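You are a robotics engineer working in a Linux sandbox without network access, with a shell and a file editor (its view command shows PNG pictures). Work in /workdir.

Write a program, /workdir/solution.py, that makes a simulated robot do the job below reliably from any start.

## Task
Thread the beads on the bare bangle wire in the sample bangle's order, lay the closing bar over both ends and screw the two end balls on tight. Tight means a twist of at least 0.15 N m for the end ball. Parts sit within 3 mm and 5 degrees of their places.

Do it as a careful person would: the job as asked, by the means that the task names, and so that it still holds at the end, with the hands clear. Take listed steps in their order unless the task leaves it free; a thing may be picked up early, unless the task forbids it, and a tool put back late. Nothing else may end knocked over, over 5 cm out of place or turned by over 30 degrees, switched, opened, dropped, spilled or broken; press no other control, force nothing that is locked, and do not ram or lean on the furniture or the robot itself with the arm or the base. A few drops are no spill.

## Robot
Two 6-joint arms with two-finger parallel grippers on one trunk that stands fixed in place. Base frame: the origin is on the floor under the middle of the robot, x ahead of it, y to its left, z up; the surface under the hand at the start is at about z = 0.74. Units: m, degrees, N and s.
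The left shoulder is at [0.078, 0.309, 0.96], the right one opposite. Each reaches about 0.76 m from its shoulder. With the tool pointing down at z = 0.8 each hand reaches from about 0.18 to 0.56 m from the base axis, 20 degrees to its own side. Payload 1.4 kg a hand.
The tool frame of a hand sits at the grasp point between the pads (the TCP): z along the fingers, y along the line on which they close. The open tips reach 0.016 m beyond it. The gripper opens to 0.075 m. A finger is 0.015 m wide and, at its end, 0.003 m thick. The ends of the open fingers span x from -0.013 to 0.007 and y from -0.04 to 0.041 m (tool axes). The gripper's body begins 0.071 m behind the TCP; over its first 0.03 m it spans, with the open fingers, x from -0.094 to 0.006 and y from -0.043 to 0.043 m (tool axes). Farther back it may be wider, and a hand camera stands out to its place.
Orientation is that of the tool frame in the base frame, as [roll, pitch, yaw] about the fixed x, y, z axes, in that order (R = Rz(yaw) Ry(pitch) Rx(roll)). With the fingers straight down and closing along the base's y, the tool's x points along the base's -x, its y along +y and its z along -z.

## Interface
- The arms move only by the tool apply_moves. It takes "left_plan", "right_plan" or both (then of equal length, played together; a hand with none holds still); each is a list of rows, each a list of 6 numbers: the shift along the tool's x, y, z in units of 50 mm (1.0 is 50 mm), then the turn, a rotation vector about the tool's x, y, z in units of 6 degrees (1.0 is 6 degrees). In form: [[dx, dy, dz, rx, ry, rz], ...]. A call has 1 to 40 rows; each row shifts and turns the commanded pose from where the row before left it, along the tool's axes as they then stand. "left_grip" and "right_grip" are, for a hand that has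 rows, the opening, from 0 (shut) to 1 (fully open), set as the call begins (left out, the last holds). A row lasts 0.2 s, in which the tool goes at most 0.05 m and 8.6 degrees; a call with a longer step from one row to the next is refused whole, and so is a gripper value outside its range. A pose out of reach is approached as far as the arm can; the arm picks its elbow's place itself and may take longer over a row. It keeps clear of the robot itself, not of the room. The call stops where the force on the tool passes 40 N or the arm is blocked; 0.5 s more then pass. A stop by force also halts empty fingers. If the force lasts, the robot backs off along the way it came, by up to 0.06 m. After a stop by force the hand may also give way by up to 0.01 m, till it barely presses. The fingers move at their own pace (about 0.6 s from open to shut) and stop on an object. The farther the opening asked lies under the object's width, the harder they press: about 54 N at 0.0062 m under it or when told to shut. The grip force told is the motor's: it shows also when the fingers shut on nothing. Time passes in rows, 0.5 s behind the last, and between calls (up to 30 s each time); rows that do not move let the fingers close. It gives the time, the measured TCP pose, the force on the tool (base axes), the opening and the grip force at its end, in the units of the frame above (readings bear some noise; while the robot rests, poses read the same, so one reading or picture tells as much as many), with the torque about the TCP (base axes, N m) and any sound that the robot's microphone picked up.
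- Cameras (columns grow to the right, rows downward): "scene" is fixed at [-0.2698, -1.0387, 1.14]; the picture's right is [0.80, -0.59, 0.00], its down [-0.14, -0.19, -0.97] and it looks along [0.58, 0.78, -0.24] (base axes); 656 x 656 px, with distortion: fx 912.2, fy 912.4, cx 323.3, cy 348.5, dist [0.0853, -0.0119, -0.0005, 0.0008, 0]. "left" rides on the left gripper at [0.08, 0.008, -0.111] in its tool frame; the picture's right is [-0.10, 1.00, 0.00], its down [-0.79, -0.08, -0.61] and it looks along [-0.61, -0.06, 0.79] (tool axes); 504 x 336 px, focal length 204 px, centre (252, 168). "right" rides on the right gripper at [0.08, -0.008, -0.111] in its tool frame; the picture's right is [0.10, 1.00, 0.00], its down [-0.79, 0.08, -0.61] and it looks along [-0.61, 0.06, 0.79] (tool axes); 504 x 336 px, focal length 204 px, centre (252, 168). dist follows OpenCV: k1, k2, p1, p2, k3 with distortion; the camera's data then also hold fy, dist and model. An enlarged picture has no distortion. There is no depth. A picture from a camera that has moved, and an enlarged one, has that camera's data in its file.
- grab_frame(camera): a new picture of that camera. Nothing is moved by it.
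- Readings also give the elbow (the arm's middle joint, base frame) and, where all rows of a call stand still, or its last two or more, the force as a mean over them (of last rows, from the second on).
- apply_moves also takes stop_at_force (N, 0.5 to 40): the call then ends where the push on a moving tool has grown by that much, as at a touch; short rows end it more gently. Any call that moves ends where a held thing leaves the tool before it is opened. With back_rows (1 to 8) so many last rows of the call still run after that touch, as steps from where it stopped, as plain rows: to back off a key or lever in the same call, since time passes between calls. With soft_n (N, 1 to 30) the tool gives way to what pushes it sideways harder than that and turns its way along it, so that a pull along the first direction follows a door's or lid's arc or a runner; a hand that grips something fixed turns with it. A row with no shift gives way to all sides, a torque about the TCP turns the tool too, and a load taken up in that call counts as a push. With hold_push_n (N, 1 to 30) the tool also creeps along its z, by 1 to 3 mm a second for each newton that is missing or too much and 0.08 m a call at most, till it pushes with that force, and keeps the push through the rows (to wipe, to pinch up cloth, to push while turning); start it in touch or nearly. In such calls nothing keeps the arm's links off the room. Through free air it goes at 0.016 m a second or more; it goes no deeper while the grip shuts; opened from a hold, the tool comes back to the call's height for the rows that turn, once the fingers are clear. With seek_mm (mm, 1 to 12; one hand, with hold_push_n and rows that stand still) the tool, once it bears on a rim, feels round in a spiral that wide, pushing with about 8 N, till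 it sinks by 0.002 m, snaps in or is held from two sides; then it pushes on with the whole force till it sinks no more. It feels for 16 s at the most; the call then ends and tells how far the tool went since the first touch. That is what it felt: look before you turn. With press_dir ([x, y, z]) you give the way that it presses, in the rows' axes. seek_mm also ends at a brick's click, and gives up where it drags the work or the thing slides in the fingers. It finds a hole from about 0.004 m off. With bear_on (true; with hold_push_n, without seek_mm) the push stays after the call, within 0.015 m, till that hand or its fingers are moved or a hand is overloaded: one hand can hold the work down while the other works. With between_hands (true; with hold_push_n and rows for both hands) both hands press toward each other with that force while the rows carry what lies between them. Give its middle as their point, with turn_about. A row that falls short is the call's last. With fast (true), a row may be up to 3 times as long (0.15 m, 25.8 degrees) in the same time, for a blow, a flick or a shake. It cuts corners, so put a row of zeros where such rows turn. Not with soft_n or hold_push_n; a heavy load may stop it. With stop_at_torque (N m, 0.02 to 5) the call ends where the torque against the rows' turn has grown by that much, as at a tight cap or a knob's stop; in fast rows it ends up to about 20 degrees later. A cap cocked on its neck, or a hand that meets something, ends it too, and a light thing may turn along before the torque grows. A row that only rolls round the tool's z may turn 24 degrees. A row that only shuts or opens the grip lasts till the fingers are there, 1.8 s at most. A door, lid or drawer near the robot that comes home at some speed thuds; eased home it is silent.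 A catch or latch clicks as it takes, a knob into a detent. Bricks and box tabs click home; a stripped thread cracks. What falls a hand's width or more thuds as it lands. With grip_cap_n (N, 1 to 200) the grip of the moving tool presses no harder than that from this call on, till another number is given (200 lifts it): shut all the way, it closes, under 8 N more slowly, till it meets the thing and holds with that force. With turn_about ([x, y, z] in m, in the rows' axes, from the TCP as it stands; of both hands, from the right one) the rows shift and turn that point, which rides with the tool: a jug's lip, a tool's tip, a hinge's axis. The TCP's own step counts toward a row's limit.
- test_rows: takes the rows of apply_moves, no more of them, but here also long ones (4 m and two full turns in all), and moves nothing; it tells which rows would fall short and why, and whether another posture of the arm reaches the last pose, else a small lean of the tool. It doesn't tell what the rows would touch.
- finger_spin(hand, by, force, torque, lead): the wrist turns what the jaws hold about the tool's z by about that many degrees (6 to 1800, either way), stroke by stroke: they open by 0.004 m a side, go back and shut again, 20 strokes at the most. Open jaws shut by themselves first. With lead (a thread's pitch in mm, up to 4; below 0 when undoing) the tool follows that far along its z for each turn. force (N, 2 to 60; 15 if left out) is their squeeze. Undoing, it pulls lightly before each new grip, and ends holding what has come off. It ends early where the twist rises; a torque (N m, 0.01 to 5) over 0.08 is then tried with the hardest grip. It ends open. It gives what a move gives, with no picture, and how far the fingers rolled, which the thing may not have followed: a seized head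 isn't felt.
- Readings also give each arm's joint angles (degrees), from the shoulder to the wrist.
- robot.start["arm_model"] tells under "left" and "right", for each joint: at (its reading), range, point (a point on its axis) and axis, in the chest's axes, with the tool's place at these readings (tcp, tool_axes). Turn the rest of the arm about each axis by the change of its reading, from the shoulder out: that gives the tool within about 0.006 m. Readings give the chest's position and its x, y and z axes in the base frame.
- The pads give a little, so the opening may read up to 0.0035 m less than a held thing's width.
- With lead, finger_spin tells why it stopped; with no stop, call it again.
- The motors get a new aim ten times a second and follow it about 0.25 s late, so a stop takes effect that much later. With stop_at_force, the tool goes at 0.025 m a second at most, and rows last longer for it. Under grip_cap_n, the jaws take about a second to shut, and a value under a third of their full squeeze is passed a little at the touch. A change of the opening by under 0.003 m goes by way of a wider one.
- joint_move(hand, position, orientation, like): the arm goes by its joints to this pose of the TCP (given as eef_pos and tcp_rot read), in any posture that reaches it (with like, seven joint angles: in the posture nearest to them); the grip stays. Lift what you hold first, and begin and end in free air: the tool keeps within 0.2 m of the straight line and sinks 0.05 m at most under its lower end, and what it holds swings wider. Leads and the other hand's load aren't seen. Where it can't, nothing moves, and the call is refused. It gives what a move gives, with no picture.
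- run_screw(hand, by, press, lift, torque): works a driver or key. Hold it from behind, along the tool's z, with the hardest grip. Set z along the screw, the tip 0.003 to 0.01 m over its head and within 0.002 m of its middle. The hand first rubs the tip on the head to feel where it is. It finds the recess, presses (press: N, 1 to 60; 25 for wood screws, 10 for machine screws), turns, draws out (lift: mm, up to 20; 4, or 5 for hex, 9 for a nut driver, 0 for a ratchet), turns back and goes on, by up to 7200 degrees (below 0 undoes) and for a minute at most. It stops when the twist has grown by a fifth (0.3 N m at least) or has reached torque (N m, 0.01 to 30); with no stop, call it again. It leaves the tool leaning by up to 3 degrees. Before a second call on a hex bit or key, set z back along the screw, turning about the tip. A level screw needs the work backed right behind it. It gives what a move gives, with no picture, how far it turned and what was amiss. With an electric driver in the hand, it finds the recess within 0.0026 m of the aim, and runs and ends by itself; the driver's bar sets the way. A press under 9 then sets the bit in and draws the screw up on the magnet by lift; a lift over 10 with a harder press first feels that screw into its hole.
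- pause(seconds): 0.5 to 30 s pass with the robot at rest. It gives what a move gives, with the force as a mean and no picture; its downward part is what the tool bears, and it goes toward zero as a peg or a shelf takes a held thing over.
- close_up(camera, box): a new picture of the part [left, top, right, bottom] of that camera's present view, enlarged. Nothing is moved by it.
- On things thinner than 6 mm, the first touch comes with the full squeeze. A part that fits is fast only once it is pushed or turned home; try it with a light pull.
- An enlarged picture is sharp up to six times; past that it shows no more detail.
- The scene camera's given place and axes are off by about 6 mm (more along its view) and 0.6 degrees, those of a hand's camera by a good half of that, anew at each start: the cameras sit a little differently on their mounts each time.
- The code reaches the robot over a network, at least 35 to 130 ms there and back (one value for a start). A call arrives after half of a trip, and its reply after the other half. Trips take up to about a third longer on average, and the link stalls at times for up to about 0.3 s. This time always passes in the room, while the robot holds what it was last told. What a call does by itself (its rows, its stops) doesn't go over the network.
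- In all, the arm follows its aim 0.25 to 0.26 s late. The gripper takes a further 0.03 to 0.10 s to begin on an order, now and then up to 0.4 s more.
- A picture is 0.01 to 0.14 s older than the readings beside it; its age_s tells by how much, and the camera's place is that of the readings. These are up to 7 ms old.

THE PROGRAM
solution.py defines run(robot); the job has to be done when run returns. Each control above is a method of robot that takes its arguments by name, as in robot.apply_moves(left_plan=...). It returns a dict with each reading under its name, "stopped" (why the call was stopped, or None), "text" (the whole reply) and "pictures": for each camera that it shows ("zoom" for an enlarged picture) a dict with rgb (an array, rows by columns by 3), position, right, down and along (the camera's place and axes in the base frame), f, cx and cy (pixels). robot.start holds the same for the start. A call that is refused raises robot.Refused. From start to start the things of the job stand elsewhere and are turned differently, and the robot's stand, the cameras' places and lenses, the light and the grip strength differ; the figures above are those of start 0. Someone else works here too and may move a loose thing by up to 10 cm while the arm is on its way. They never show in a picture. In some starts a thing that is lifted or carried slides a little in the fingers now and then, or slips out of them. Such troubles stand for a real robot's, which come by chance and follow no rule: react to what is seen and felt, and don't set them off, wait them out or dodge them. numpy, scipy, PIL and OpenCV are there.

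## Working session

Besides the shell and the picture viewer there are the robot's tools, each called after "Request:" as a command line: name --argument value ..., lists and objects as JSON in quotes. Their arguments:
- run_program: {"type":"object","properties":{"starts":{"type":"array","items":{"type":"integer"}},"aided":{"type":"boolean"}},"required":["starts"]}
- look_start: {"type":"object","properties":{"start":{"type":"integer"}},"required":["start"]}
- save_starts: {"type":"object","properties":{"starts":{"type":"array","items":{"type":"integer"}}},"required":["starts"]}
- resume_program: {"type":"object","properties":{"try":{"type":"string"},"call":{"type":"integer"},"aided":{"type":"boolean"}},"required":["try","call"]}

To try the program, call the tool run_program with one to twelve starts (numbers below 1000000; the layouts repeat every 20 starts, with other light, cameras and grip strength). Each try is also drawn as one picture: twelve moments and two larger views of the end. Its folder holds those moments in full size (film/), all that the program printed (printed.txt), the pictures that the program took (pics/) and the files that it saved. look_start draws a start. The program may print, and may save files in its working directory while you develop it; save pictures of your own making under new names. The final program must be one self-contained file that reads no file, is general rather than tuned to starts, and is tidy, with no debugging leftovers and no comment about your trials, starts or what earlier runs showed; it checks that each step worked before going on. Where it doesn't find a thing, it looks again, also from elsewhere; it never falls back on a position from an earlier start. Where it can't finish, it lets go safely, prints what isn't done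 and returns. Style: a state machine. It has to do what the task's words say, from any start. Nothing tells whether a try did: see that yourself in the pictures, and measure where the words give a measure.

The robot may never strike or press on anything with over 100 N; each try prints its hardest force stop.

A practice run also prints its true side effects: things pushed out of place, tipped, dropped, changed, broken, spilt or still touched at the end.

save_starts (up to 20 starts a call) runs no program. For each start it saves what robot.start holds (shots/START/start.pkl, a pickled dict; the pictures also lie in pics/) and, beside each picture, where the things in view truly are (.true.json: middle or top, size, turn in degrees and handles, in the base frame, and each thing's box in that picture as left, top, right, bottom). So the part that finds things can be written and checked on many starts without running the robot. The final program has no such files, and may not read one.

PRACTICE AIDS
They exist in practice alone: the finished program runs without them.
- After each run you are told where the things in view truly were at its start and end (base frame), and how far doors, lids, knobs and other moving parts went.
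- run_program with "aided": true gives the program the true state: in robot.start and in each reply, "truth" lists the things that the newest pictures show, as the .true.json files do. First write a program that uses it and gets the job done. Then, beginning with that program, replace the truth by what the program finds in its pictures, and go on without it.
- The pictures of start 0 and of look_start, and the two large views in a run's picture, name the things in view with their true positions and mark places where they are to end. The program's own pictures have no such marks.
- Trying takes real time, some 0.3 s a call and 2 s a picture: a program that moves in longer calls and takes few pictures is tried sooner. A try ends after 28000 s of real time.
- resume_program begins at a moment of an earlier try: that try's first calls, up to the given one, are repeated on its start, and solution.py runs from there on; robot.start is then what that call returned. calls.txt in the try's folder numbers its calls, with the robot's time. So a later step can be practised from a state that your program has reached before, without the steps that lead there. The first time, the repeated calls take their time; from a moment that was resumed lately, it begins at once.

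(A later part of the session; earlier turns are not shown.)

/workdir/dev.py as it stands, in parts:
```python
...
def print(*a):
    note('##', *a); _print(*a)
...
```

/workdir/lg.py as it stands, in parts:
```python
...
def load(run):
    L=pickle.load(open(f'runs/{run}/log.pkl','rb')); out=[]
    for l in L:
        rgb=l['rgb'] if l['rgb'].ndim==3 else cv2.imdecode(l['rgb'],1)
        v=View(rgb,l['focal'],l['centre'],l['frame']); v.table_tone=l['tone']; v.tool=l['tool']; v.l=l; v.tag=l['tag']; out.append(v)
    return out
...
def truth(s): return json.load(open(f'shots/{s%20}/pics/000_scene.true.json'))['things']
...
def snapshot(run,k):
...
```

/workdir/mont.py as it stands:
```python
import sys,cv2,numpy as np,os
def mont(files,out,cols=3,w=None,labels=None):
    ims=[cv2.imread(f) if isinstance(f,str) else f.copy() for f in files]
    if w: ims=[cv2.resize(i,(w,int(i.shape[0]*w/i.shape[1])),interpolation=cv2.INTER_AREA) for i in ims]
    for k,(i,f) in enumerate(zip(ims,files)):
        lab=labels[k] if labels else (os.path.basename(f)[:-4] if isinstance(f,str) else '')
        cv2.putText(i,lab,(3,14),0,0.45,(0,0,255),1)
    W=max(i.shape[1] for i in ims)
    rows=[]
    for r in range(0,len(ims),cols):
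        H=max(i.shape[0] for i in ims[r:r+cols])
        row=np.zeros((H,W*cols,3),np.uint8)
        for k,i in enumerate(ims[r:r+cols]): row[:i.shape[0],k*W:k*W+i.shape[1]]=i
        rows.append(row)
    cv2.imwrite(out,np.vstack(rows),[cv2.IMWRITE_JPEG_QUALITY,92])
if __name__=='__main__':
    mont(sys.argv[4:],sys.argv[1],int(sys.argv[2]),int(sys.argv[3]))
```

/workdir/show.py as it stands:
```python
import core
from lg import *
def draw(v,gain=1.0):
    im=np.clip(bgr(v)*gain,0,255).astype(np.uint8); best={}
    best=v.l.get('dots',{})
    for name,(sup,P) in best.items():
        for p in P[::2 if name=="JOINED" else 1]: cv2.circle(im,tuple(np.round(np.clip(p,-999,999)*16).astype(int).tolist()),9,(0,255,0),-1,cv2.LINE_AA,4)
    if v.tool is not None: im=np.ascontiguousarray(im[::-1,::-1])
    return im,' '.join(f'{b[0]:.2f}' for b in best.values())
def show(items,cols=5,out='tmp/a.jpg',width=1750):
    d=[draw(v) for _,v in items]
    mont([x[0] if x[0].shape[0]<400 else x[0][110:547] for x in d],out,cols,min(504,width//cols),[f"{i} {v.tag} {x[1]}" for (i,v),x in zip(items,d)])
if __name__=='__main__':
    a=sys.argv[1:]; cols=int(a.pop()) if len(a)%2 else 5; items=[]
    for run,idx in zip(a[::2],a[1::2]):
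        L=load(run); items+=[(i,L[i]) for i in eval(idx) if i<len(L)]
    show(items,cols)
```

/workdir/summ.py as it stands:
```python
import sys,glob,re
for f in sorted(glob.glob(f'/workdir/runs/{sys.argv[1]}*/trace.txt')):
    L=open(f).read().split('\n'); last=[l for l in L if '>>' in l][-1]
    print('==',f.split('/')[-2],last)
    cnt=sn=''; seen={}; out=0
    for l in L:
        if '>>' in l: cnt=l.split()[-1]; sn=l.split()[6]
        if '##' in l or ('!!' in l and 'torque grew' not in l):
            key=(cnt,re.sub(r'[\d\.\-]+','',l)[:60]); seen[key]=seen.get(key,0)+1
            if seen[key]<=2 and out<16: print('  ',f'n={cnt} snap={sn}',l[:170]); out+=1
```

Request:
run_program --starts '[201,202,203,205,206,207,211,214]' --aided true

```text
start 201: the program ran to its end; ended at 817 s after 552 calls; force stops 0; side effects: none; picture: runs/028_start201/film.png
truly, at the start (base frame, m): teal bead middle [0.531, -0.195, 0.753], turned 175.0 degrees; white bead middle [0.351, -0.433, 0.746], turned 75.0 degrees; pink bead middle [0.382, 0.038, 0.746], turned 178.0 degrees; yellow bead middle [0.391, -0.218, 0.746], turned 144.0 degrees; white bead middle [0.577, -0.106, 0.746], turned 179.0 degrees; purple bead middle [0.65, -0.038, 0.746], turned -70.0 degrees; teal bead middle [0.462, -0.466, 0.746], turned 108.0 degrees; white bead middle [0.746, 0.225, 0.746], turned -71.0 degrees; pink bead middle [0.692, 0.32, 0.746], turned 156.0 degrees; yellow bead middle [0.579, 0.14, 0.753], turned 77.0 degrees; white bead middle [0.696, -0.121, 0.746], turned 42.0 degrees; purple bead middle [0.443, 0.304, 0.746], turned 25.0 degrees; closing bar middle [0.505, 0.366, 0.758], turned -109.0 degrees; end ball middle [0.395, 0.164, 0.747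], turned 144.0 degrees; end ball middle [0.346, -0.208, 0.747], turned 151.0 degrees; red bead middle [0.451, -0.171, 0.753], turned -90.0 degrees
truly, at the end (base frame, m): teal bead middle [0.498, -0.032, 0.789], turned -180.0 degrees; white bead middle [0.497, -0.08, 0.799], turned 74.0 degrees; pink bead middle [0.497, -0.086, 0.811], turned 108.0 degrees; yellow bead middle [0.497, -0.087, 0.824], turned 109.0 degrees; white bead middle [0.498, -0.015, 0.836], turned 154.0 degrees; purple bead middle [0.497, -0.087, 0.848], turned -127.0 degrees; teal bead middle [0.498, -0.071, 0.789], turned 120.0 degrees; white bead middle [0.498, -0.022, 0.799], turned -35.0 degrees; pink bead middle [0.498, -0.016, 0.811], turned 177.0 degrees; yellow bead middle [0.498, -0.015, 0.824], turned 118.0 degrees; white bead middle [0.497, -0.087, 0.836], turned 3.0 degrees; purple bead middle [0.498, -0.015, 0.848], turned 42.0 degrees; closing bar middle [0.497, -0.051, 0.857], turned 89.0 degrees; end ball middle [0.498, -0.015, 0.874], turned 7.0 degrees; end ball middle [0.497, -0.087, 0.874], turned -76.0 degrees; bead dish middle [0.478, 0.516, 0.76], turned -90.0 degrees
Done: the beads match the sample, the bar is on and both end balls are tight

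start 202: the program ran to its end; ended at 909 s after 613 calls; force stops 0; side effects: none; picture: runs/028_start202/film.png
truly, at the start (base frame, m): teal bead middle [0.415, -0.102, 0.746], turned 154.0 degrees; white bead middle [0.303, -0.26, 0.746], turned 110.0 degrees; pink bead middle [0.421, 0.224, 0.753], turned 165.0 degrees; yellow bead middle [0.358, -0.059, 0.746], turned -53.0 degrees; white bead middle [0.297, -0.166, 0.746], turned 36.0 degrees; purple bead middle [0.468, 0.228, 0.753], turned -27.0 degrees; teal bead middle [0.571, -0.233, 0.753], turned 70.0 degrees; white bead middle [0.32, -0.004, 0.746], turned -117.0 degrees; pink bead middle [0.326, 0.132, 0.746], turned -139.0 degrees; yellow bead middle [0.376, 0.276, 0.746], turned -7.0 degrees; white bead middle [0.682, -0.108, 0.746], turned 140.0 degrees; purple bead middle [0.613, -0.006, 0.746], turned -169.0 degrees; closing bar middle [0.522, 0.387, 0.758], turned -103.0 degrees; end ball middle [0.613, -0.181, 0.747], turned 77.0 degrees; blue bead middle [0.497, 0.179, 0.753], turned -85.0 degrees; beading board middle [0.501, 0.152, 0.743], turned -85.0 degrees
truly, at the end (base frame, m): teal bead middle [0.497, -0.031, 0.789], turned 158.0 degrees; white bead middle [0.495, -0.08, 0.799], turned 31.0 degrees; pink bead middle [0.497, -0.016, 0.811], turned -166.0 degrees; yellow bead middle [0.494, -0.087, 0.824], turned -117.0 degrees; white bead middle [0.495, -0.087, 0.836], turned 71.0 degrees; purple bead middle [0.498, -0.015, 0.848], turned 2.0 degrees; teal bead middle [0.495, -0.071, 0.789], turned 21.0 degrees; white bead middle [0.497, -0.022, 0.799], turned -27.0 degrees; pink bead middle [0.494, -0.086, 0.811], turned 141.0 degrees; yellow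 bead middle [0.498, -0.015, 0.824], turned 15.0 degrees; white bead middle [0.498, -0.016, 0.836], turned 143.0 degrees; purple bead middle [0.495, -0.088, 0.848], turned -159.0 degrees; closing bar middle [0.496, -0.052, 0.857], turned 87.0 degrees; end ball middle [0.497, -0.015, 0.874], turned -88.0 degrees; end ball middle [0.495, -0.087, 0.874], turned 84.0 degrees; bead dish middle [0.478, 0.516, 0.76], turned -90.0 degrees
pick: the fingers missed the end ball
Done: the beads match the sample, the bar is on and both end balls are tight

start 203: the program ran to its end; ended at 813 s after 542 calls; force stops 0; side effects: none; picture: runs/028_start203/film.png
truly, at the start (base frame, m): teal bead middle [0.566, -0.222, 0.753], turned -134.0 degrees; white bead middle [0.55, -0.026, 0.748], turned -3.0 degrees; pink bead middle [0.624, 0.532, 0.746], turned -139.0 degrees; yellow bead middle [0.656, 0.073, 0.746], turned 148.0 degrees; white bead middle [0.368, -0.022, 0.746], turned -83.0 degrees; purple bead middle [0.365, -0.064, 0.746], turned -26.0 degrees; teal bead middle [0.323, -0.113, 0.746], turned -31.0 degrees; white bead middle [0.514, 0.133, 0.753], turned -151.0 degrees; pink bead middle [0.383, 0.022, 0.746], turned 89.0 degrees; yellow bead middle [0.385, 0.307, 0.746], turned 96.0 degrees; white bead middle [0.445, -0.123, 0.753], turned 28.0 degrees; purple bead middle [0.613, 0.301, 0.753], turned -157.0 degrees; closing bar middle [0.488, 0.434, 0.758], turned -85.0 degrees; end ball middle [0.284, 0.125, 0.747], turned -132.0 degrees; end ball middle [0.56, -0.117, 0.754], turned -136.0 degrees; bare bangle wire middle [0.498, 0.05, 0.821], turned -90.0 degrees
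truly, at the end (base frame, m): teal bead middle [0.496, 0.03, 0.789], turned -175.0 degrees; white bead middle [0.495, 0.013, 0.836], turned -132.0 degrees; pink bead middle [0.497, 0.084, 0.811], turned -149.0 degrees; yellow bead middle [0.495, 0.014, 0.824], turned 140.0 degrees; white bead middle [0.498, 0.085, 0.836], turned -22.0 degrees; purple bead middle [0.495, 0.013, 0.848], turned 4.0 degrees; teal bead middle [0.497, 0.07, 0.789], turned 36.0 degrees; white bead middle [0.497, 0.079, 0.798], turned -95.0 degrees; pink bead middle [0.495, 0.015, 0.811], turned 16.0 degrees; yellow bead middle [0.497, 0.085, 0.824], turned 118.0 degrees; white bead middle [0.495, 0.02, 0.799], turned -9.0 degrees; purple bead middle [0.498, 0.085, 0.848], turned -141.0 degrees; closing bar middle [0.497, 0.05, 0.857], turned 88.0 degrees; end ball middle [0.497, 0.086, 0.874], turned 22.0 degrees; end ball middle [0.495, 0.014, 0.874], turned 70.0 degrees; small parts board middle [0.488, 0.434, 0.748], turned -85.0 degrees
Done: the beads match the sample, the bar is on and both end balls are tight

start 205: the program ran to its end; ended at 635 s after 467 calls; force stops 0; side effects: none; picture: runs/028_start205/film.png
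truly, at the start (base frame, m): teal bead middle [0.373, -0.335, 0.746], turned 124.0 degrees; white bead middle [0.343, -0.434, 0.746], turned -154.0 degrees; pink bead middle [0.251, 0.072, 0.746], turned 3.0 degrees; yellow bead middle [0.471, -0.443, 0.746], turned 172.0 degrees; white bead middle [0.651, -0.049, 0.746], turned 52.0 degrees; purple bead middle [0.435, 0.326, 0.746], turned 105.0 degrees; teal bead middle [0.309, -0.086, 0.746], turned 121.0 degrees; white bead middle [0.36, 0.131, 0.746], turned -120.0 degrees; pink bead middle [0.546, 0.2, 0.753], turned -77.0 degrees; yellow bead middle [0.68, -0.1, 0.746], turned -92.0 degrees; white bead middle [0.599, -0.278, 0.753], turned 115.0 degrees; purple bead middle [0.549, 0.251, 0.753], turned -143.0 degrees; closing bar middle [0.568, 0.362, 0.758], turned -74.0 degrees; end ball middle [0.372, 0.302, 0.747], turned 91.0 degrees; end ball middle [0.54, -0.294, 0.754], turned -68.0 degrees; red bead middle [0.459, -0.168, 0.753], turned -87.0 degrees
truly, at the end (base frame, m): teal bead middle [0.498, -0.07, 0.789], turned 119.0 degrees; white bead middle [0.498, -0.08, 0.799], turned -153.0 degrees; pink bead middle [0.498, -0.085, 0.811], turned -95.0 degrees; yellow bead middle [0.498, -0.014, 0.824], turned -179.0 degrees; white bead middle [0.651, -0.049, 0.746], turned 52.0 degrees; purple bead middle [0.435, 0.326, 0.746], turned 105.0 degrees; teal bead middle [0.498, -0.03, 0.789], turned -172.0 degrees; white bead middle [0.498, -0.021, 0.799], turned -62.0 degrees; pink bead middle [0.498, -0.015, 0.811], turned -43.0 degrees; yellow bead middle [0.683, -0.102, 0.746], turned -91.0 degrees; white bead middle [0.599, -0.278, 0.753], turned 115.0 degrees; purple bead middle [0.549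, 0.251, 0.753], turned -143.0 degrees; closing bar middle [0.568, 0.362, 0.758], turned -74.0 degrees; end ball middle [0.372, 0.302, 0.747], turned 91.0 degrees; end ball middle [0.54, -0.294, 0.754], turned -68.0 degrees; bare bangle wire middle [0.498, -0.05, 0.821], turned -90.0 degrees
pick: the fingers missed the yellow bead
inspect: stopped in row 14 (right hand): the arm was blocked; the commanded pose is now the measured one
inspect: the yellow bead is not where it was
pick: stopped in row 14 (right hand): the arm was blocked; the commanded pose is now the measured one
inspect: the yellow bead is not where it was
choose: no yellow bead is in sight
pick: the yellow bead is not where it was
inspect: the yellow bead is not where it was
choose: no yellow bead is in sight
inspect: the yellow bead is not where it was
pick: the yellow bead is not where it was
inspect: the yellow bead is not where it was
choose: no yellow bead is in sight
pick: the yellow bead is not where it was
inspect: the yellow bead is not where it was

start 206: the program ran to its end; ended at 1042 s after 664 calls; force stops 0; side effects: none; picture: runs/028_start206/film.png
truly, at the start (base frame, m): teal bead middle [0.59, -0.29, 0.753], turned -131.0 degrees; white bead middle [0.373, -0.279, 0.746], turned -29.0 degrees; pink bead middle [0.803, 0.261, 0.746], turned 65.0 degrees; yellow bead middle [0.585, -0.199, 0.753], turned 49.0 degrees; white bead middle [0.59, -0.127, 0.748], turned 178.0 degrees; purple bead middle [0.477, 0.047, 0.753], turned 121.0 degrees; teal bead middle [0.414, -0.057, 0.746], turned -17.0 degrees; white bead middle [0.46, 0.299, 0.746], turned 106.0 degrees; pink bead middle [0.507, 0.116, 0.753], turned 76.0 degrees; yellow bead middle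 [0.345, -0.068, 0.746], turned 163.0 degrees; white bead middle [0.372, -0.325, 0.746], turned -175.0 degrees; purple bead middle [0.668, 0.042, 0.746], turned -87.0 degrees; closing bar middle [0.464, 0.391, 0.758], turned -102.0 degrees; end ball middle [0.378, 0.1, 0.747], turned -122.0 degrees; end ball middle [0.385, -0.147, 0.747], turned 4.0 degrees; red bead middle [0.488, -0.175, 0.753], turned -89.0 degrees
truly, at the end (base frame, m): teal bead middle [0.547, -0.069, 0.789], turned -157.0 degrees; white bead middle [0.547, -0.085, 0.836], turned -51.0 degrees; pink bead middle [0.546, -0.014, 0.811], turned 79.0 degrees; yellow bead middle [0.547, -0.085, 0.824], turned 25.0 degrees; white bead middle [0.546, -0.013, 0.836], turned -178.0 degrees; purple bead middle [0.546, -0.014, 0.848], turned 157.0 degrees; teal bead middle [0.546, -0.029, 0.789], turned 36.0 degrees; white bead middle [0.546, -0.02, 0.799], turned 134.0 degrees; pink bead middle [0.547, -0.084, 0.811], turned 66.0 degrees; yellow bead middle [0.546, -0.013, 0.824], turned -132.0 degrees; white bead middle [0.547, -0.079, 0.799], turned 171.0 degrees; purple bead middle [0.548, -0.085, 0.848], turned -82.0 degrees; closing bar middle [0.547, -0.05, 0.857], turned 92.0 degrees; end ball middle [0.546, -0.013, 0.874], turned 141.0 degrees; end ball middle [0.547, -0.085, 0.874], turned 165.0 degrees; small parts board middle [0.464, 0.391, 0.748], turned -102.0 degrees
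inspect: the pink bead is not where it was
thread: the closing bar does not go on the wire
Done: the beads match the sample, the bar is on and both end balls are tight

start 207: the program ran to its end; ended at 931 s after 631 calls; force stops 0; side effects: none; picture: runs/028_start207/film.png
truly, at the start (base frame, m): teal bead middle [0.308, -0.237, 0.746], turned -103.0 degrees; white bead middle [0.576, -0.255, 0.753], turned -122.0 degrees; pink bead middle [0.415, -0.024, 0.746], turned 133.0 degrees; yellow bead middle [0.69, -0.328, 0.746], turned 57.0 degrees; white bead middle [0.682, 0.015, 0.746], turned 50.0 degrees; purple bead middle [0.352, 0.317, 0.746], turned 39.0 degrees; teal bead middle [0.368, -0.297, 0.746], turned -44.0 degrees; white bead middle [0.714, 0.062, 0.746], turned 110.0 degrees; pink bead middle [0.346, 0.002, 0.746], turned 38.0 degrees; yellow bead middle [0.408, 0.223, 0.746], turned 150.0 degrees; white bead middle [0.496, -0.344, 0.753], turned -109.0 degrees; purple bead middle [0.581, 0.09, 0.753], turned 112.0 degrees; closing bar middle [0.417, 0.389, 0.758], turned -104.0 degrees; end ball middle [0.506, 0.019, 0.748], turned 8.0 degrees; end ball middle [0.592, -0.11, 0.747], turned 78.0 degrees; red bead middle [0.451, -0.171, 0.753], turned -90.0 degrees
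truly, at the end (base frame, m): teal bead middle [0.5, -0.028, 0.789], turned -127.0 degrees; white bead middle [0.497, -0.085, 0.836], turned -133.0 degrees; pink bead middle [0.497, -0.083, 0.811], turned 159.0 degrees; yellow bead middle [0.497, -0.084, 0.824], turned 42.0 degrees; white bead middle [0.501, -0.012, 0.836], turned 27.0 degrees; purple bead middle [0.501, -0.012, 0.848], turned 61.0 degrees; teal bead middle [0.498, -0.068, 0.789], turned -48.0 degrees; white bead middle [0.5, -0.019, 0.799], turned 161.0 degrees; pink bead middle [0.5, -0.013, 0.811], turned 4.0 degrees; yellow bead middle [0.501, -0.012, 0.824], turned -180.0 degrees; white bead middle [0.498, -0.077, 0.799], turned -128.0 degrees; purple bead middle [0.497, -0.085, 0.848], turned 111.0 degrees; closing bar middle [0.499, -0.048, 0.857], turned 87.0 degrees; end ball middle [0.5, -0.012, 0.874], turned -111.0 degrees; end ball middle [0.497, -0.084, 0.874], turned -141.0 degrees; small parts board middle [0.417, 0.389, 0.748], turned -104.0 degrees
inspect: the white bead is not where it was
pick: the fingers missed the end ball
pick: the fingers missed the end ball
Done: the beads match the sample, the bar is on and both end balls are tight

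start 211: the program ran to its end; ended at 976 s after 678 calls; force stops 0; side effects: none; picture: runs/028_start211/film.png
truly, at the start (base frame, m): teal bead middle [0.66, 0.061, 0.746], turned 101.0 degrees; white bead middle [0.58, -0.337, 0.746], turned -9.0 degrees; pink bead middle [0.282, 0.326, 0.746], turned 151.0 degrees; yellow bead middle [0.434, -0.237, 0.753], turned -101.0 degrees; white bead middle [0.349, -0.018, 0.746], turned -166.0 degrees; purple bead middle [0.38, 0.297, 0.746], turned 44.0 degrees; teal bead middle [0.582, 0.086, 0.746], turned 39.0 degrees; white bead middle [0.541, 0.19, 0.753], turned -87.0 degrees; pink bead middle [0.647, 0.458, 0.746], turned -77.0 degrees; yellow bead middle [0.433, 0.212, 0.748], turned -98.0 degrees; white bead middle [0.363, -0.16, 0.746], turned -166.0 degrees; purple bead middle [0.386, 0.044, 0.746], turned 62.0 degrees; closing bar middle [0.536, 0.476, 0.758], turned -84.0 degrees; end ball middle [0.591, 0.229, 0.754], turned 131.0 degrees; end ball middle [0.613, -0.033, 0.747], turned -138.0 degrees; red bead middle [0.448, -0.069, 0.753], turned -84.0 degrees
truly, at the end (base frame, m): teal bead middle [0.497, 0.032, 0.789], turned 123.0 degrees; white bead middle [0.497, 0.022, 0.799], turned -25.0 degrees; pink bead middle [0.498, 0.017, 0.811], turned 75.0 degrees; yellow bead middle [0.495, 0.088, 0.824], turned -50.0 degrees; white bead middle [0.495, 0.088, 0.836], turned -96.0 degrees; purple bead middle [0.495, 0.088, 0.848], turned 68.0 degrees; teal bead middle [0.496, 0.071, 0.789], turned 108.0 degrees; white bead middle [0.496, 0.081, 0.799], turned -39.0 degrees; pink bead middle [0.495, 0.087, 0.811], turned -64.0 degrees; yellow bead middle [0.497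, 0.016, 0.824], turned 23.0 degrees; white bead middle [0.498, 0.016, 0.836], turned 153.0 degrees; purple bead middle [0.497, 0.016, 0.848], turned 6.0 degrees; closing bar middle [0.497, 0.052, 0.857], turned 92.0 degrees; end ball middle [0.495, 0.088, 0.874], turned -25.0 degrees; end ball middle [0.498, 0.016, 0.874], turned -100.0 degrees; bead dish middle [0.518, -0.528, 0.76], turned -90.0 degrees
choose: no yellow bead is in sight
thread: the closing bar does not go on the wire
pick: the fingers missed the end ball
Done: the beads match the sample, the bar is on and both end balls are tight

start 214: the program ran to its end; ended at 879 s after 628 calls; force stops 0; side effects: none; picture: runs/028_start214/film.png
truly, at the start (base frame, m): teal bead middle [0.359, -0.016, 0.746], turned 60.0 degrees; white bead middle [0.37, 0.042, 0.746], turned 9.0 degrees; pink bead middle [0.539, 0.274, 0.753], turned -146.0 degrees; yellow bead middle [0.395, 0.091, 0.746], turned -99.0 degrees; white bead middle [0.323, -0.279, 0.746], turned 134.0 degrees; purple bead middle [0.489, 0.31, 0.753], turned -2.0 degrees; teal bead middle [0.521, -0.343, 0.746], turned 155.0 degrees; white bead middle [0.23, 0.183, 0.746], turned -65.0 degrees; pink bead middle [0.615, 0.122, 0.746], turned 10.0 degrees; yellow bead middle [0.417, 0.208, 0.753], turned 61.0 degrees; white bead middle [0.636, -0.02, 0.746], turned 145.0 degrees; purple bead middle [0.484, 0.416, 0.746], turned 33.0 degrees; closing bar middle [0.669, 0.438, 0.758], turned -112.0 degrees; end ball middle [0.763, 0.118, 0.747], turned -90.0 degrees; end ball middle [0.569, -0.169, 0.754], turned -23.0 degrees; red bead middle [0.442, -0.076, 0.753], turned -88.0 degrees
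truly, at the end (base frame, m): teal bead middle [0.496, 0.07, 0.789], turned 20.0 degrees; white bead middle [0.496, 0.086, 0.836], turned -16.0 degrees; pink bead middle [0.496, 0.086, 0.811], turned -124.0 degrees; yellow bead middle [0.497, 0.015, 0.824], turned -82.0 degrees; white bead middle [0.497, 0.021, 0.799], turned 75.0 degrees; purple bead middle [0.497, 0.015, 0.848], turned -26.0 degrees; teal bead middle [0.497, 0.031, 0.789], turned 125.0 degrees; white bead middle [0.496, 0.08, 0.799], turned -137.0 degrees; pink bead middle [0.497, 0.016, 0.811], turned 10.0 degrees; yellow bead middle [0.496, 0.087, 0.824], turned 97.0 degrees; white bead middle [0.497, 0.015, 0.836], turned 99.0 degrees; purple bead middle [0.496, 0.087, 0.848], turned 38.0 degrees; closing bar middle [0.497, 0.05, 0.857], turned 92.0 degrees; end ball middle [0.496, 0.087, 0.874], turned 118.0 degrees; end ball middle [0.497, 0.015, 0.874], turned 160.0 degrees; bead dish middle [0.518, -0.528, 0.76], turned -90.0 degrees
thread: the closing bar does not go on the wire
lift: the closing bar is not in the fingers as it was
Done: the beads match the sample, the bar is on and both end balls are tight
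```

```bash
cd /workdir && python3 summ.py 028 && grep -n -B22 -A60 'fingers missed the yellow' runs/028_start205/trace.txt | cut -c1-190 | cut -d- -f2-
```

```text
== 028_start201 [169] >> finish call 549 snap 148 t=808 real=723 15
   n=15 snap=148 [170] ## Done: the beads match the sample, the bar is on and both end balls are tight
== 028_start202 [184] >> finish call 610 snap 163 t=899 real=803 15
   n=14 snap=150 [167] !! settle the right forearm leant on something, up to 7 N
   n=14 snap=150 [167] !! settle the right forearm leant on something, up to 11 N
   n=14 snap=150 [169] ## pick: the fingers missed the end ball
   n=14 snap=151 [169] !! nudge the right forearm leant on something, up to 16 N
   n=15 snap=163 [185] ## Done: the beads match the sample, the bar is on and both end balls are tight
== 028_start203 [168] >> finish call 539 snap 148 t=804 real=701 15
   n=15 snap=148 [169] ## Done: the beads match the sample, the bar is on and both end balls are tight
== 028_start205 [195] >> recover call 467 snap 123 t=635 real=513 7
   n=6 snap=60 [81] ## pick: the fingers missed the yellow bead
   n=6 snap=63 [81] ## inspect: stopped in row 14 (right hand): the arm was blocked; the commanded pose is now the measured one
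   n=6 snap=66 [83] ## inspect: the yellow bead is not where it was
   n=6 snap=71 [84] ## pick: stopped in row 14 (right hand): the arm was blocked; the commanded pose is now the measured one
   n=6 snap=74 [86] ## inspect: the yellow bead is not where it was
   n=7 snap=85 [94] ## choose: no yellow bead is in sight
   n=7 snap=92 [125] ## pick: the yellow bead is not where it was
   n=7 snap=95 [127] ## inspect: the yellow bead is not where it was
   n=7 snap=97 [127] ## choose: no yellow bead is in sight
   n=7 snap=102 [158] ## inspect: the yellow bead is not where it was
   n=7 snap=107 [160] ## pick: the yellow bead is not where it was
== 028_start206 [194] >> finish call 661 snap 177 t=1033 real=852 15
   n=4 snap=44 [67] ## inspect: the pink bead is not where it was
   n=12 snap=148 [160] ## thread: the closing bar does not go on the wire
   n=15 snap=177 [195] ## Done: the beads match the sample, the bar is on and both end balls are tight
== 028_start207 [191] >> finish call 628 snap 171 t=922 real=857 15
   n=9 snap=89 [107] ## inspect: the white bead is not where it was
   n=13 snap=136 [148] !! settle the right forearm leant on something, up to 9 N
   n=13 snap=136 [148] !! settle the right forearm leant on something, up to 13 N
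   n=13 snap=136 [150] ## pick: the fingers missed the end ball
   n=13 snap=137 [150] !! nudge the right forearm leant on something, up to 17 N
   n=13 snap=141 [155] ## pick: the fingers missed the end ball
   n=13 snap=142 [155] !! nudge the right forearm leant on something, up to 17 N
   n=15 snap=171 [192] ## Done: the beads match the sample, the bar is on and both end balls are tight
== 028_start211 [211] >> finish call 675 snap 167 t=967 real=856 15
   n=7 snap=66 [85] ## choose: no yellow bead is in sight
   n=12 snap=127 [166] ## thread: the closing bar does not go on the wire
   n=14 snap=154 [193] !! travel the left forearm leant on something, up to 9 N
   n=14 snap=154 [194] !! settle the left forearm leant on something, up to 13 N
   n=14 snap=154 [194] !! settle the left forearm leant on something, up to 16 N
   n=14 snap=154 [196] ## pick: the fingers missed the end ball
   n=14 snap=155 [196] !! nudge the left forearm leant on something, up to 17 N
   n=15 snap=167 [212] ## Done: the beads match the sample, the bar is on and both end balls are tight
== 028_start214 [187] >> finish call 625 snap 166 t=869 real=762 15
   n=12 snap=117 [132] ## thread: the closing bar does not go on the wire
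   n=12 snap=119 [133] ## lift: the closing bar is not in the fingers as it was
   n=15 snap=166 [188] ## Done: the beads match the sample, the bar is on and both end balls are tight
[76] held 0.784 [  4.82   0.05  11.45] [ 0.23 -0.21 -0.00] 0.015
[76] >> thread call 210 snap 54 t=312 real=285 5
[76]   above
[76]   sunk [-0.96  0.45  1.18]
[76]   true [-1.28  0.61  1.00] 1
[76]   sunk [-0.37  0.36 -7.93]
[76]   true [-0.34  0.94 -8.00] 1
[76]   sunk [-0.37  0.36 -7.93]
[76]   true [-0.34  0.94 -8.00] 1
[76] >> check call 214 snap 55 t=317 real=288 5
[77] wire 0.645 [497.42 -51.79 866.14] -0.035
[77] check pink bead 0.824 [-0.35  0.75 -0.43] pink
[77] >> advance call 216 snap 56 t=319 real=290 5
[77] >> choose call 216 snap 57 t=319 real=290 6
[77] >> inspect call 216 snap 58 t=319 real=290 6
[78] inspect yellow bead 0.627 [677.05 -98.78 745.42] [ 0.00  0.00  1.00]
[78] >> plan call 218 snap 59 t=322 real=292 6
[78] >> pick call 218 snap 60 t=322 real=292 6
[78] pick right [  13.70  135.00    0.00] [  3.11   0.00  12.11] 0.032
[79]   fit 0.902 [ 7.51  0.22 -3.25] [22.29 -2.73 40.03] [ 0.38  0.59  0.00]
[80]   fit 0.167 [-0.28  0.92  1.52] [ 10.97   1.18  20.57] [-0.21 -0.99 -0.00]
[81]   fit 0.826 [ 7.50  3.62 -0.49] [-2.88  1.15 19.66] [ 0.48  0.01  0.00]
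196:[81] ## pick: the fingers missed the yellow bead
[81] >> recover call 232 snap 61 t=340 real=302 6
[81] >> choose call 234 snap 62 t=343 real=303 6
[81] >> inspect call 234 snap 63 t=343 real=303 6
[81] ## inspect: stopped in row 14 (right hand): the arm was blocked; the commanded pose is now the measured one
[81] >> recover call 235 snap 64 t=347 real=304 6
[81] >> choose call 237 snap 65 t=351 real=307 6
[81] >> inspect call 237 snap 66 t=351 real=307 6
[82] inspect yellow bead 0 [692.06 -94.94 741.67] [ 0.00  0.00  1.00]
[83] ## inspect: the yellow bead is not where it was
[83] >> recover call 240 snap 67 t=352 real=308 6
[83] >> choose call 242 snap 68 t=356 real=309 6
[83] >> inspect call 242 snap 69 t=356 real=309 6
[84] inspect yellow bead 0.692 [ 681.66 -101.35  744.56] [-0.00 -0.00  1.00]
[84] >> plan call 244 snap 70 t=358 real=311 6
[84] >> pick call 244 snap 71 t=358 real=311 6
[84] pick right [  16.95  135.00    0.00] [  3.11   0.00  12.11] 0.032
[84] ## pick: stopped in row 14 (right hand): the arm was blocked; the commanded pose is now the measured one
[84] >> recover call 245 snap 72 t=364 real=313 6
[84] >> choose call 247 snap 73 t=366 real=314 6
[84] >> inspect call 247 snap 74 t=366 real=314 6
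[85] inspect yellow bead 0 [ 681.66 -101.35  744.56] [-0.00 -0.00  1.00]
[86] ## inspect: the yellow bead is not where it was
[86] >> recover call 250 snap 75 t=369 real=317 6
[86] >> choose call 252 snap 76 t=374 real=318 6
[86] >> inspect call 252 snap 77 t=374 real=318 6
[87] inspect yellow bead 0.828 [ 472.75 -441.50  745.86] [-0.00  0.00  1.00]
[87] >> plan call 254 snap 78 t=377 real=321 6
[87] >> pick call 254 snap 79 t=377 real=321 6
[87] pick right [-16.02 140.00   0.00] [  3.10   0.00  12.10] 0.032
[88]   fit 0.939 [ 0.35 -1.74 -3.12] [23.42 -4.84 36.02] [-0.22  0.89 -0.00]
[89]   fit 0.908 [ 0.11 -0.17 -0.56] [ 10.41   0.33  20.47] [-0.30  0.73 -0.00]
[90]   fit 0.809 [-0.10  0.08  0.64] [ 3.35 -0.01 11.50] [-0.26 -0.09  0.00]
[90] >> lift call 262 snap 80 t=387 real=327 6
[91] held 0.778 [  3.86   0.07  11.72] [-0.38  0.25  0.00] 0.015
[91] >> line_up call 265 snap 81 t=390 real=330 6
[92] ends 0.919 0.677 [-0.34  0.59 -0.88] [-0.67  0.69 -1.74]
[92] fars [ 0.30  0.27] [ 0.38 -0.00  0.84]
[92] held 0.747 [  3.88   0.06  11.74] [-0.08  0.25  0.00] 0.015
[93] ends 0.887 0.866 [-0.02  0.62 -0.18] [-0.24  0.61 -0.76]
[93] fars [-0.00 -0.01] [ 0.22 -0.00  0.57]
[93] held 0.815 [  3.88   0.06  11.74] [-0.01 -0.01 -0.00] 0.015
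[93] >> thread call 270 snap 82 t=397 real=337 6
[93]   above
[93]   sunk [-1.38 -0.54  1.36]
[93]   true [ 0.17 -0.98  2.00] 1
[93]   sunk [-1.19  0.90 -7.61]
[93]   true [ 0.81  1.16 -8.00] 1
[93]   sunk [-1.19  0.90 -7.61]
[93]   true [ 0.81  1.16 -8.00] 1
[93] >> check call 276 snap 83 t=405 real=341 6
[94] wire 0.63 [496.81 -50.33 865.70] 0.467
[94] check yellow bead 0.784 [-0.09  0.52  0.04] yellow
[94] >> advance call 278 snap 84 t=406 real=345 6
[94] >> choose call 278 snap 85 t=406 real=345 7
[94] ## choose: no yellow bead is in sight
[94] >> recover call 278 snap 86 t=406 real=345 7
[94] >> survey call 280 snap 87 t=412 real=347 7
[122] >> find_wire call 327 snap 88 t=453 real=383 7
[123] wire 0.676 [497.68 -51.90 866.05] 0.183
[123] check yellow bead 0.167 [-1.25 -2.02 -0.69] pink
```

```bash
cd /workdir && python3 show.py 028_start205 "[78,79,80,81,82,83,84,85,86,124,125,126,127,157,158]" 5; sed -n 216,250p runs/028_start205/calls.txt | cut -c1-220; ls runs/028_start205/film; python3 -c "
from lg import *
for t in truth(5): 
    if 'bead' not in t['name'] or 'dish' in t['name']: print(t['name'],t.get('centre'),t.get('size'),t.get('yaw'))"
```

```text
216 318.9 s close_up
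217 321.7 s apply_moves
218 321.8 s close_up
219 326.9 s apply_moves
220 328.5 s apply_moves
221 328.6 s close_up
222 330.4 s apply_moves
223 332.0 s apply_moves
224 333.0 s apply_moves
225 333.1 s close_up
226 334.5 s apply_moves
227 335.3 s apply_moves
228 336.5 s apply_moves
229 337.7 s apply_moves
230 338.6 s apply_moves
231 338.6 s close_up
232 340.5 s apply_moves
233 341.5 s apply_moves
234 343.2 s apply_moves
235 347.2 s apply_moves
236 349.6 s apply_moves
237 351.0 s apply_moves
238 352.4 s apply_moves
239 352.5 s close_up
240 352.6 s close_up
241 355.2 s apply_moves
242 356.4 s apply_moves
243 357.9 s apply_moves
244 357.9 s close_up
245 363.9 s apply_moves
246 365.2 s apply_moves
247 366.2 s apply_moves
248 369.3 s apply_moves
249 369.4 s close_up
250 369.5 s close_up
00_0s.png
01_23s.png
02_76s.png
03_103s.png
04_130s.png
05_169s.png
06_210s.png
07_264s.png
08_330s.png
09_410s.png
10_519s.png
11_635s.png
closing bar [0.568, 0.362, 0.758] [0.092, 0.016, 0.005] -74.0
end ball [0.372, 0.302, 0.747] [0.016, 0.016, 0.015] 91.0
end ball [0.54, -0.294, 0.754] [0.016, 0.016, 0.015] -68.0
```

View /workdir/tmp/a.jpg

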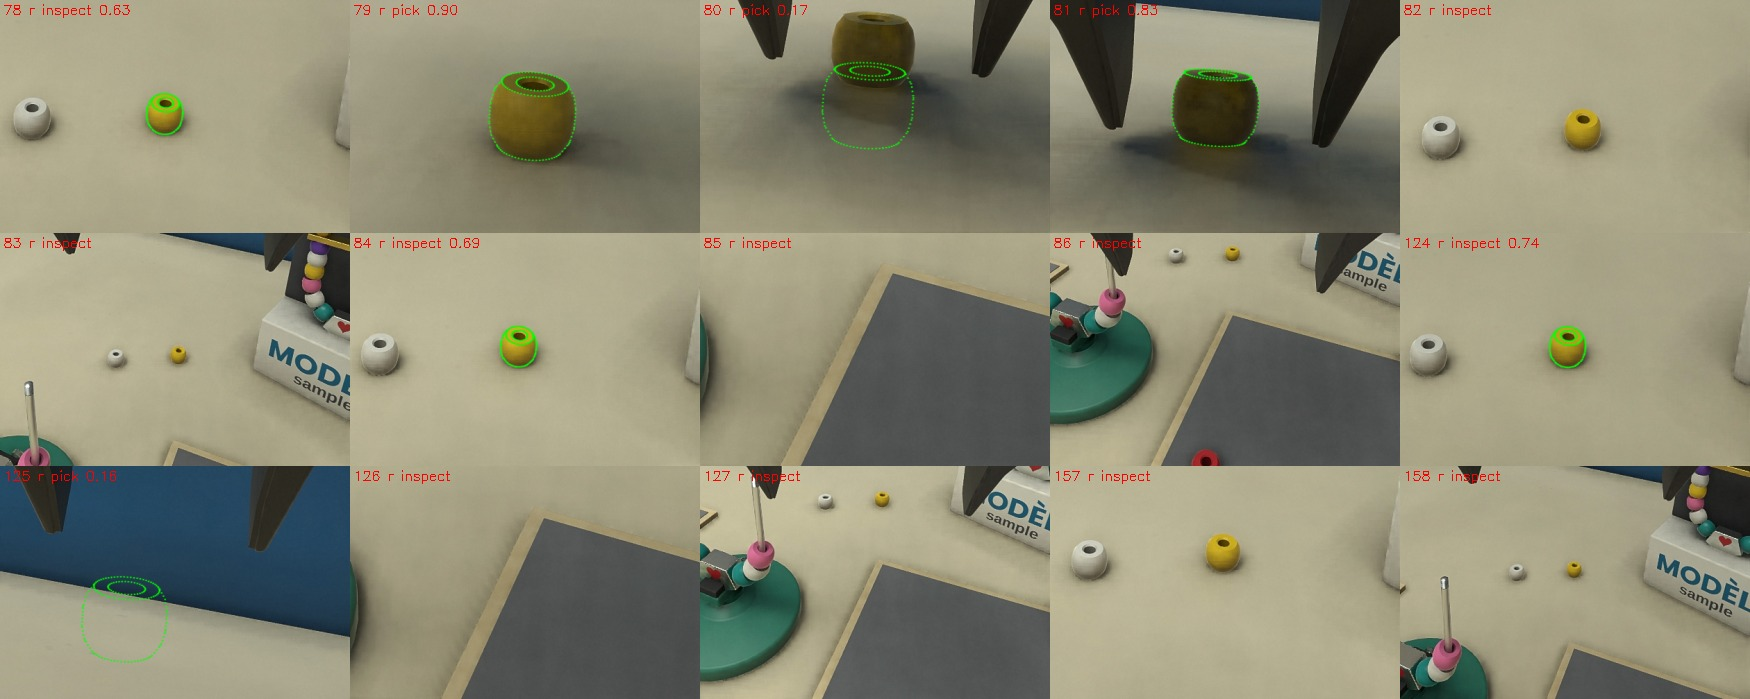

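```bash
cd /workdir && cat src/40_calib.py; cat > an48.py <<'E'
from lg import *
V=load('028_start205')
for i in (78,79,80,81,82,84,85,124,125,126,157,159,160): print(i,V[i].tag,np.degrees(V[i].l['joints']),V[i].tool[:3,3]*1e3)
job=snapshot('028_start205',60)
for a in job.arms: print(a.side,np.degrees(a.errors[:9]),a.errors[9:12]*1e3,np.degrees(a.errors[12:15]),a.errors[15:]*1e3,np.degrees(a.limits).T)
M=pickle.load(open('runs/028_start205/moves.pkl','rb'))
for k,m in enumerate(M):
    if m[0]=='right' and min(np.degrees([m[3][2],m[4][2],m[5][2]]))<45: print(k,m[1],m[2],'goal',np.degrees(m[4]),'miss',np.degrees(m[5]-m[4]),m[7]*1e3)
E
python3 an48.py
```

```text
# ---------------------------------------------------------------- calibration

def fingertips(opening):
    """The points of the two fingers that stand out farthest in the hand's picture (tool axes)."""
    return np.array([[0.0065, side * (opening / 2 + 0.0017), 0.015] for side in (-1, 1)])


def measure_table_tone(views):
    found = []
    for view in views:
        points = view.on_level(view.pixels(4), TABLE_Z)
        image = tones(view.rgb)[::4, ::4][(np.abs(points[..., 0] - 0.52) < 0.28) & (np.abs(points[..., 1]) < 0.45)]
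        if len(image) > 100:
            found.append(np.median(image[image[:, 0] >= np.median(image[:, 0])], 0))
    return np.median(found, 0)


def sight_fingertip(views, tip):
    """The ray to a fingertip in the camera's axes. It is what stays dark in all pictures."""
    mount = views[0].chain.given_mount
    in_tool = [View(v.rgb, v.focal, v.centre, mount) for v in views]
    patches = [v.facing(tip, 0.0001, 130) for v in in_tool if v.shows(tip, 15)]
    grey = np.percentile([p.rgb.max(2) for p in patches], 75, axis=0)
    dark = grey < (np.percentile(grey, 1) + np.percentile(grey, 70)) / 2
    _, labels, stats, _ = cv2.connectedComponentsWithStats(dark.astype(np.uint8))
    rows, columns = np.nonzero(labels == 1 + stats[1:, cv2.CC_STAT_AREA].argmax())
    return patches[0].ray([columns[rows < rows.min() + 12].mean(), rows.min()]) @ mount[:3, :3]


def group_sightings(sightings, gate):
    """Sightings of one and the same thing, the nearest first."""
    groups = []
    for seen in sorted(sightings, key=lambda s: s.distance):
        def miss(group):
            point = local(seen.view.frame, group[0].at())
            return norm(np.cross(point, seen.ray))
        same = min((g for g in groups if g[0].kind == seen.kind), key=miss, default=None)
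        if same and miss(same) < gate:
            same.append(seen)
        else:
            groups.append([seen])
    return groups


def rest_height(group):
    """Height of a round part's middle, by whether the table or a grey board shows round it."""
    view, point = group[0].view, group[0].at()
    ring = np.c_[point[:2] + 0.012 * circle(36), np.full(36, TABLE_Z + 0.004)]
    ring = ring[norm(np.cross(ring - point, unit(point - view.eye))) > 1.25 * RADIUS]
    on_board = np.mean(sample(tones(view.rgb), view.project(ring))[:, 2] - view.table_tone[2] > 0.2) > 0.2
    return TABLE_Z + on_board * BOARD_HEIGHT + (BALL_HEIGHT if group[0].kind == 'ball' else BEAD_HEIGHT) / 2


def calibrate(views, sightings, opening):
    """Fit both arms' errors so that all pictures agree on where the beads and the fingertips are."""
    chains = list(dict.fromkeys(v.chain for v in views))
    tips = fingertips(opening)
    tip_rays = [np.array([sight_fingertip([v for v in views if v.chain is c], t) for t in tips]) for c in chains]
    stations = {}
    for view in views:
        stations.setdefault((view.chain, view.joints.tobytes()), []).append(view)
    central = [min((v for v in views if v.chain is c), key=lambda v: norm(v.eye[:2] - [0.35, 0])) for c in chains]
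    size = len(chains) * len(Chain.ERROR_SCALE)

    def apply(x):
        for chain, part in zip(chains, np.split(x[:size], len(chains))):
            chain.errors = Chain.USUAL_ERRORS + part * Chain.ERROR_SCALE
        for same in stations.values():
            tool = same[0].chain.true(same[0].joints)
            for each in same:
                each.put(tool)
        tip_miss = [unit(local(c.mount, tips)) - rays for c, rays in zip(chains, tip_rays)]
        off_reading = [(v.tool - v.chain.nominal(v.joints))[:3, 3] / [0.003, 0.007, 0.006] for v in central]
        return np.r_[x[:size], np.ravel(tip_miss) / 0.0007, np.ravel(off_reading)]

    def softened(miss):
        length = norm(miss)[:, None] + 1e-9
        return (miss / length * np.sqrt(4 * np.log1p(length ** 2 / 4))).ravel()

    clear = [s for s in sightings if s.kind != 'white' and s.roundness > 0.6 and s.free > 0.9]
    x = np.zeros(size)
    for gate in (0.09, 0.04, 0.02):
        apply(x)
        points = np.array([s.at() for s in clear])
        pairs = np.array([(i, j) for i, j in itertools.combinations(range(len(clear)), 2)
                          if clear[i].kind == clear[j].kind and norm(points[i] - points[j]) < gate])
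        if len(pairs) < 20:
            raise Trouble('too few beads are in sight to check the cameras by')

        def pair_misses(y):
            prior = apply(y)
            at = np.array([s.at() for s in clear])
            return np.r_[prior, softened((at[pairs[:, 0]] - at[pairs[:, 1]]) / (gate / 8))]
        x = least_squares(pair_misses, x, max_nfev=8).x

    apply(x)
    groups = [g for g in group_sightings([s for s in sightings if s.roundness > 0.55 and s.free > 0.9], 0.009)
              if len(g) > 1]
    marks = np.array([g[0].at(rest_height(g)) for g in groups])
    seen = [s for g in groups for s in g]
    index = np.repeat(np.arange(len(groups)), [len(g) for g in groups])
    rays = np.array([s.ray for s in seen])

    def ray_misses(y):
        prior, moves = apply(y), y[size:].reshape(-1, 3) / 1000
        frames = np.array([s.view.frame for s in seen])
        expected = np.einsum('ni,nij->nj', (marks + moves)[index] - frames[:, :3, 3], frames[:, :3, :3])
        return np.r_[prior, softened((unit(expected) - rays) / 0.0015), softened(moves[:, 2:] / 0.0005)]
    apply(least_squares(ray_misses, np.r_[x, np.zeros(marks.size)], max_nfev=12).x)
78 r inspect [ 18.16  29.26  76.19  48.16  91.16   1.73] [ 506.73 -150.55  955.04]
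79 r pick [ 18.59  76.76  34.19  29.46  94.52   5.09] [671.45 -98.81 786.15]
80 r pick [ 18.19  81.18  30.10  28.59  94.17   5.17] [ 677.65 -100.52  765.89]
81 r pick [ 18.23  82.78  29.55  27.83  93.95   4.84] [676.75 -99.91 753.39]
82 r inspect [ 18.18  33.14  71.09  50.38  91.09   1.87] [ 517.27 -146.60  949.47]
84 r inspect [ 18.12  29.52  76.17  47.82  91.04   1.88] [ 508.00 -149.98  953.57]
85 r inspect [ 17.51  31.41  76.71  47.89  90.88   1.76] [ 506.61 -155.52  934.71]
124 r inspect [ 18.15  30.21  74.84  48.68  91.43   2.09] [ 510.09 -150.05  954.45]
125 r pick [16.87 80.97 28.11 33.92 86.52 -2.36] [ 667.74 -102.54  769.25]
126 r inspect [ 17.75  30.95  76.51  47.54  90.73   1.78] [ 508.14 -152.41  940.13]
157 r inspect [ 18.00  26.27  81.34  46.41  91.30   2.04] [ 493.77 -156.35  951.51]
159 r inspect [ 18.00  29.62  74.99  49.00  91.01   1.83] [ 508.44 -150.89  957.93]
160 r pick [ 17.93  81.29  28.38  33.84  93.18   4.02] [ 666.66 -105.23  763.84]
left [ 0.11  1.08 -0.02 -1.18  0.54 -0.04  0.31  0.44  2.20] [-3.41 -2.28  3.73] [ 0.15  0.02 -0.16] [ 4.37 -0.83 -1.27] [[-148.00  -88.00    2.00  -88.00    2.00 -118.00]
 [ 173.00  118.00  175.00   88.00  178.00  118.00]]
right [ 0.10  0.38 -0.47 -5.69 -0.81 -1.61  0.46  0.18  0.70] [-21.09  -4.34  -0.13] [ 0.09 -0.08 -0.18] [ 3.37 -2.91 -3.55] [[-148.00  -88.00    2.00  -88.00    2.00 -118.00]
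 [ 173.00  118.00  175.00   88.00  178.00  118.00]]
20 20 True goal [   7.66   56.50   36.81   45.05  100.26   10.22] miss [ 0.41  0.93 -2.14  0.43 -0.04  0.35] [ 3.39  5.33  3.59]
21 20 True goal [ 39.22  -4.09 113.57  62.36  90.59   0.73] miss [ 0.18 -0.51  1.37 -0.39  0.23  0.16] [-3.82 -2.75 -4.05]
127 11 True goal [ 18.40  64.21  38.50  35.37  94.14   4.87] miss [-0.06  0.54 -2.39  1.09 -0.35  0.09] [ 3.03  1.43  7.81]
128 1 True goal [ 18.42  76.76  34.01  29.97  94.22   5.01] miss [ 0.18  0.01  0.18 -0.51  0.31  0.07] [ 0.58  1.47 -0.03]
129 1 True goal [ 18.20  82.18  28.02  30.13  94.05   4.84] miss [-0.26  0.49  1.06  0.76 -0.38 -0.30] [ -8.78  -5.12 -14.50]
130 1 True goal [ 18.20  82.18  28.02  30.13  94.05   4.84] miss [ 0.07  0.88 -2.52  0.77  0.04 -0.07] [ 2.61  1.49  5.27]
131 1 True goal [ 18.20  82.18  28.02  30.13  94.05   4.84] miss [-0.01 -1.00  2.08 -1.55  0.12  0.32] [-0.73 -0.45  0.96]
132 1 True goal [ 18.20  83.52  28.02  28.79  94.05   4.84] miss [-0.01 -0.60  0.77 -0.75 -0.04 -0.00] [ 0.30  0.11  3.38]
133 1 True goal [ 18.20  83.52  28.02  28.79  94.05   4.84] miss [-0.01  0.30 -1.05  0.49  0.08 -0.04] [ 0.31 -0.28  2.56]
134 1 True goal [ 18.20  83.52  28.02  28.79  94.05   4.84] miss [-0.01 -0.98  1.84 -0.92  0.09 -0.00] [-1.88 -0.98  0.91]
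135 1 True goal [ 18.20  83.52  28.02  28.79  94.05   4.84] miss [ 0.09  0.08 -0.13 -0.61  0.17  0.11] [ 0.83  0.91  1.50]
136 1 True goal [ 18.20  83.52  28.02  28.79  94.05   4.84] miss [ 0.03 -0.75  1.53 -0.96 -0.10 -0.01] [-1.63  0.15  0.45]
137 1 True goal [ 18.21  79.84  28.09  32.71  93.66   4.57] miss [-0.00 -1.43 -0.15 -0.32  0.01 -0.06] [  5.52   1.74  18.17]
142 1 True goal [ 17.36  78.60  28.02  37.91  91.18   1.99] miss [-0.07 -1.88  2.56 -2.39  0.05 -0.11] [ 2.19 -0.38  9.17]
143 11 True goal [ 17.97  29.93  75.15  48.64  91.00   1.90] miss [-0.45  1.48  1.56 -0.75 -0.11 -0.14] [ -2.63  -4.66 -20.29]
183 12 True goal [16.71 79.66 28.29 32.83 86.69 -2.53] miss [ 0.16  1.31 -0.18  1.09 -0.17  0.17] [ -7.75   0.23 -16.08]
184 1 True goal [16.86 78.54 28.02 36.62 86.45 -2.37] miss [-0.00 -2.48  1.69 -1.68 -0.03 -0.05] [  4.98   1.54  20.39]
185 11 True goal [ 18.06  29.94  75.13  48.64  90.99   1.90] miss [-0.30  1.01  1.38 -1.10 -0.26 -0.11] [ -0.90  -2.29 -14.87]
211 12 True goal [ 17.86  78.54  30.49  31.66  93.51   4.31] miss [ 0.06  2.76 -2.11  2.18 -0.33 -0.29] [ -8.19  -1.11 -21.89]
212 1 True goal [ 17.92  76.68  28.02  36.07  93.27   4.29] miss [ 0.00 -1.26 -0.89 -0.02  0.14  0.14] [  4.89   1.27  20.30]
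213 11 True goal [ 17.88  29.81  75.33  48.57  91.00   1.90] miss [-0.19 -1.33  5.65 -3.63 -0.11 -0.04] [ -8.31  -4.07 -17.03]
237 11 True goal [ 17.43  77.55  32.29  30.79  90.00   0.79] miss [ 0.27  2.32 -3.54  3.17  0.03  0.30] [-5.14  1.70 -9.75]
238 1 True goal [ 17.67  76.10  28.02  35.53  89.97   1.03] miss [-0.03 -3.50  4.20 -3.46  0.03 -0.07] [  4.32   0.85  19.49]
239 11 True goal [ 18.13  29.84  75.29  48.59  90.99   1.89] miss [-0.27  1.29  0.32  0.27 -0.10 -0.37] [ -1.81  -3.03 -13.02]
```

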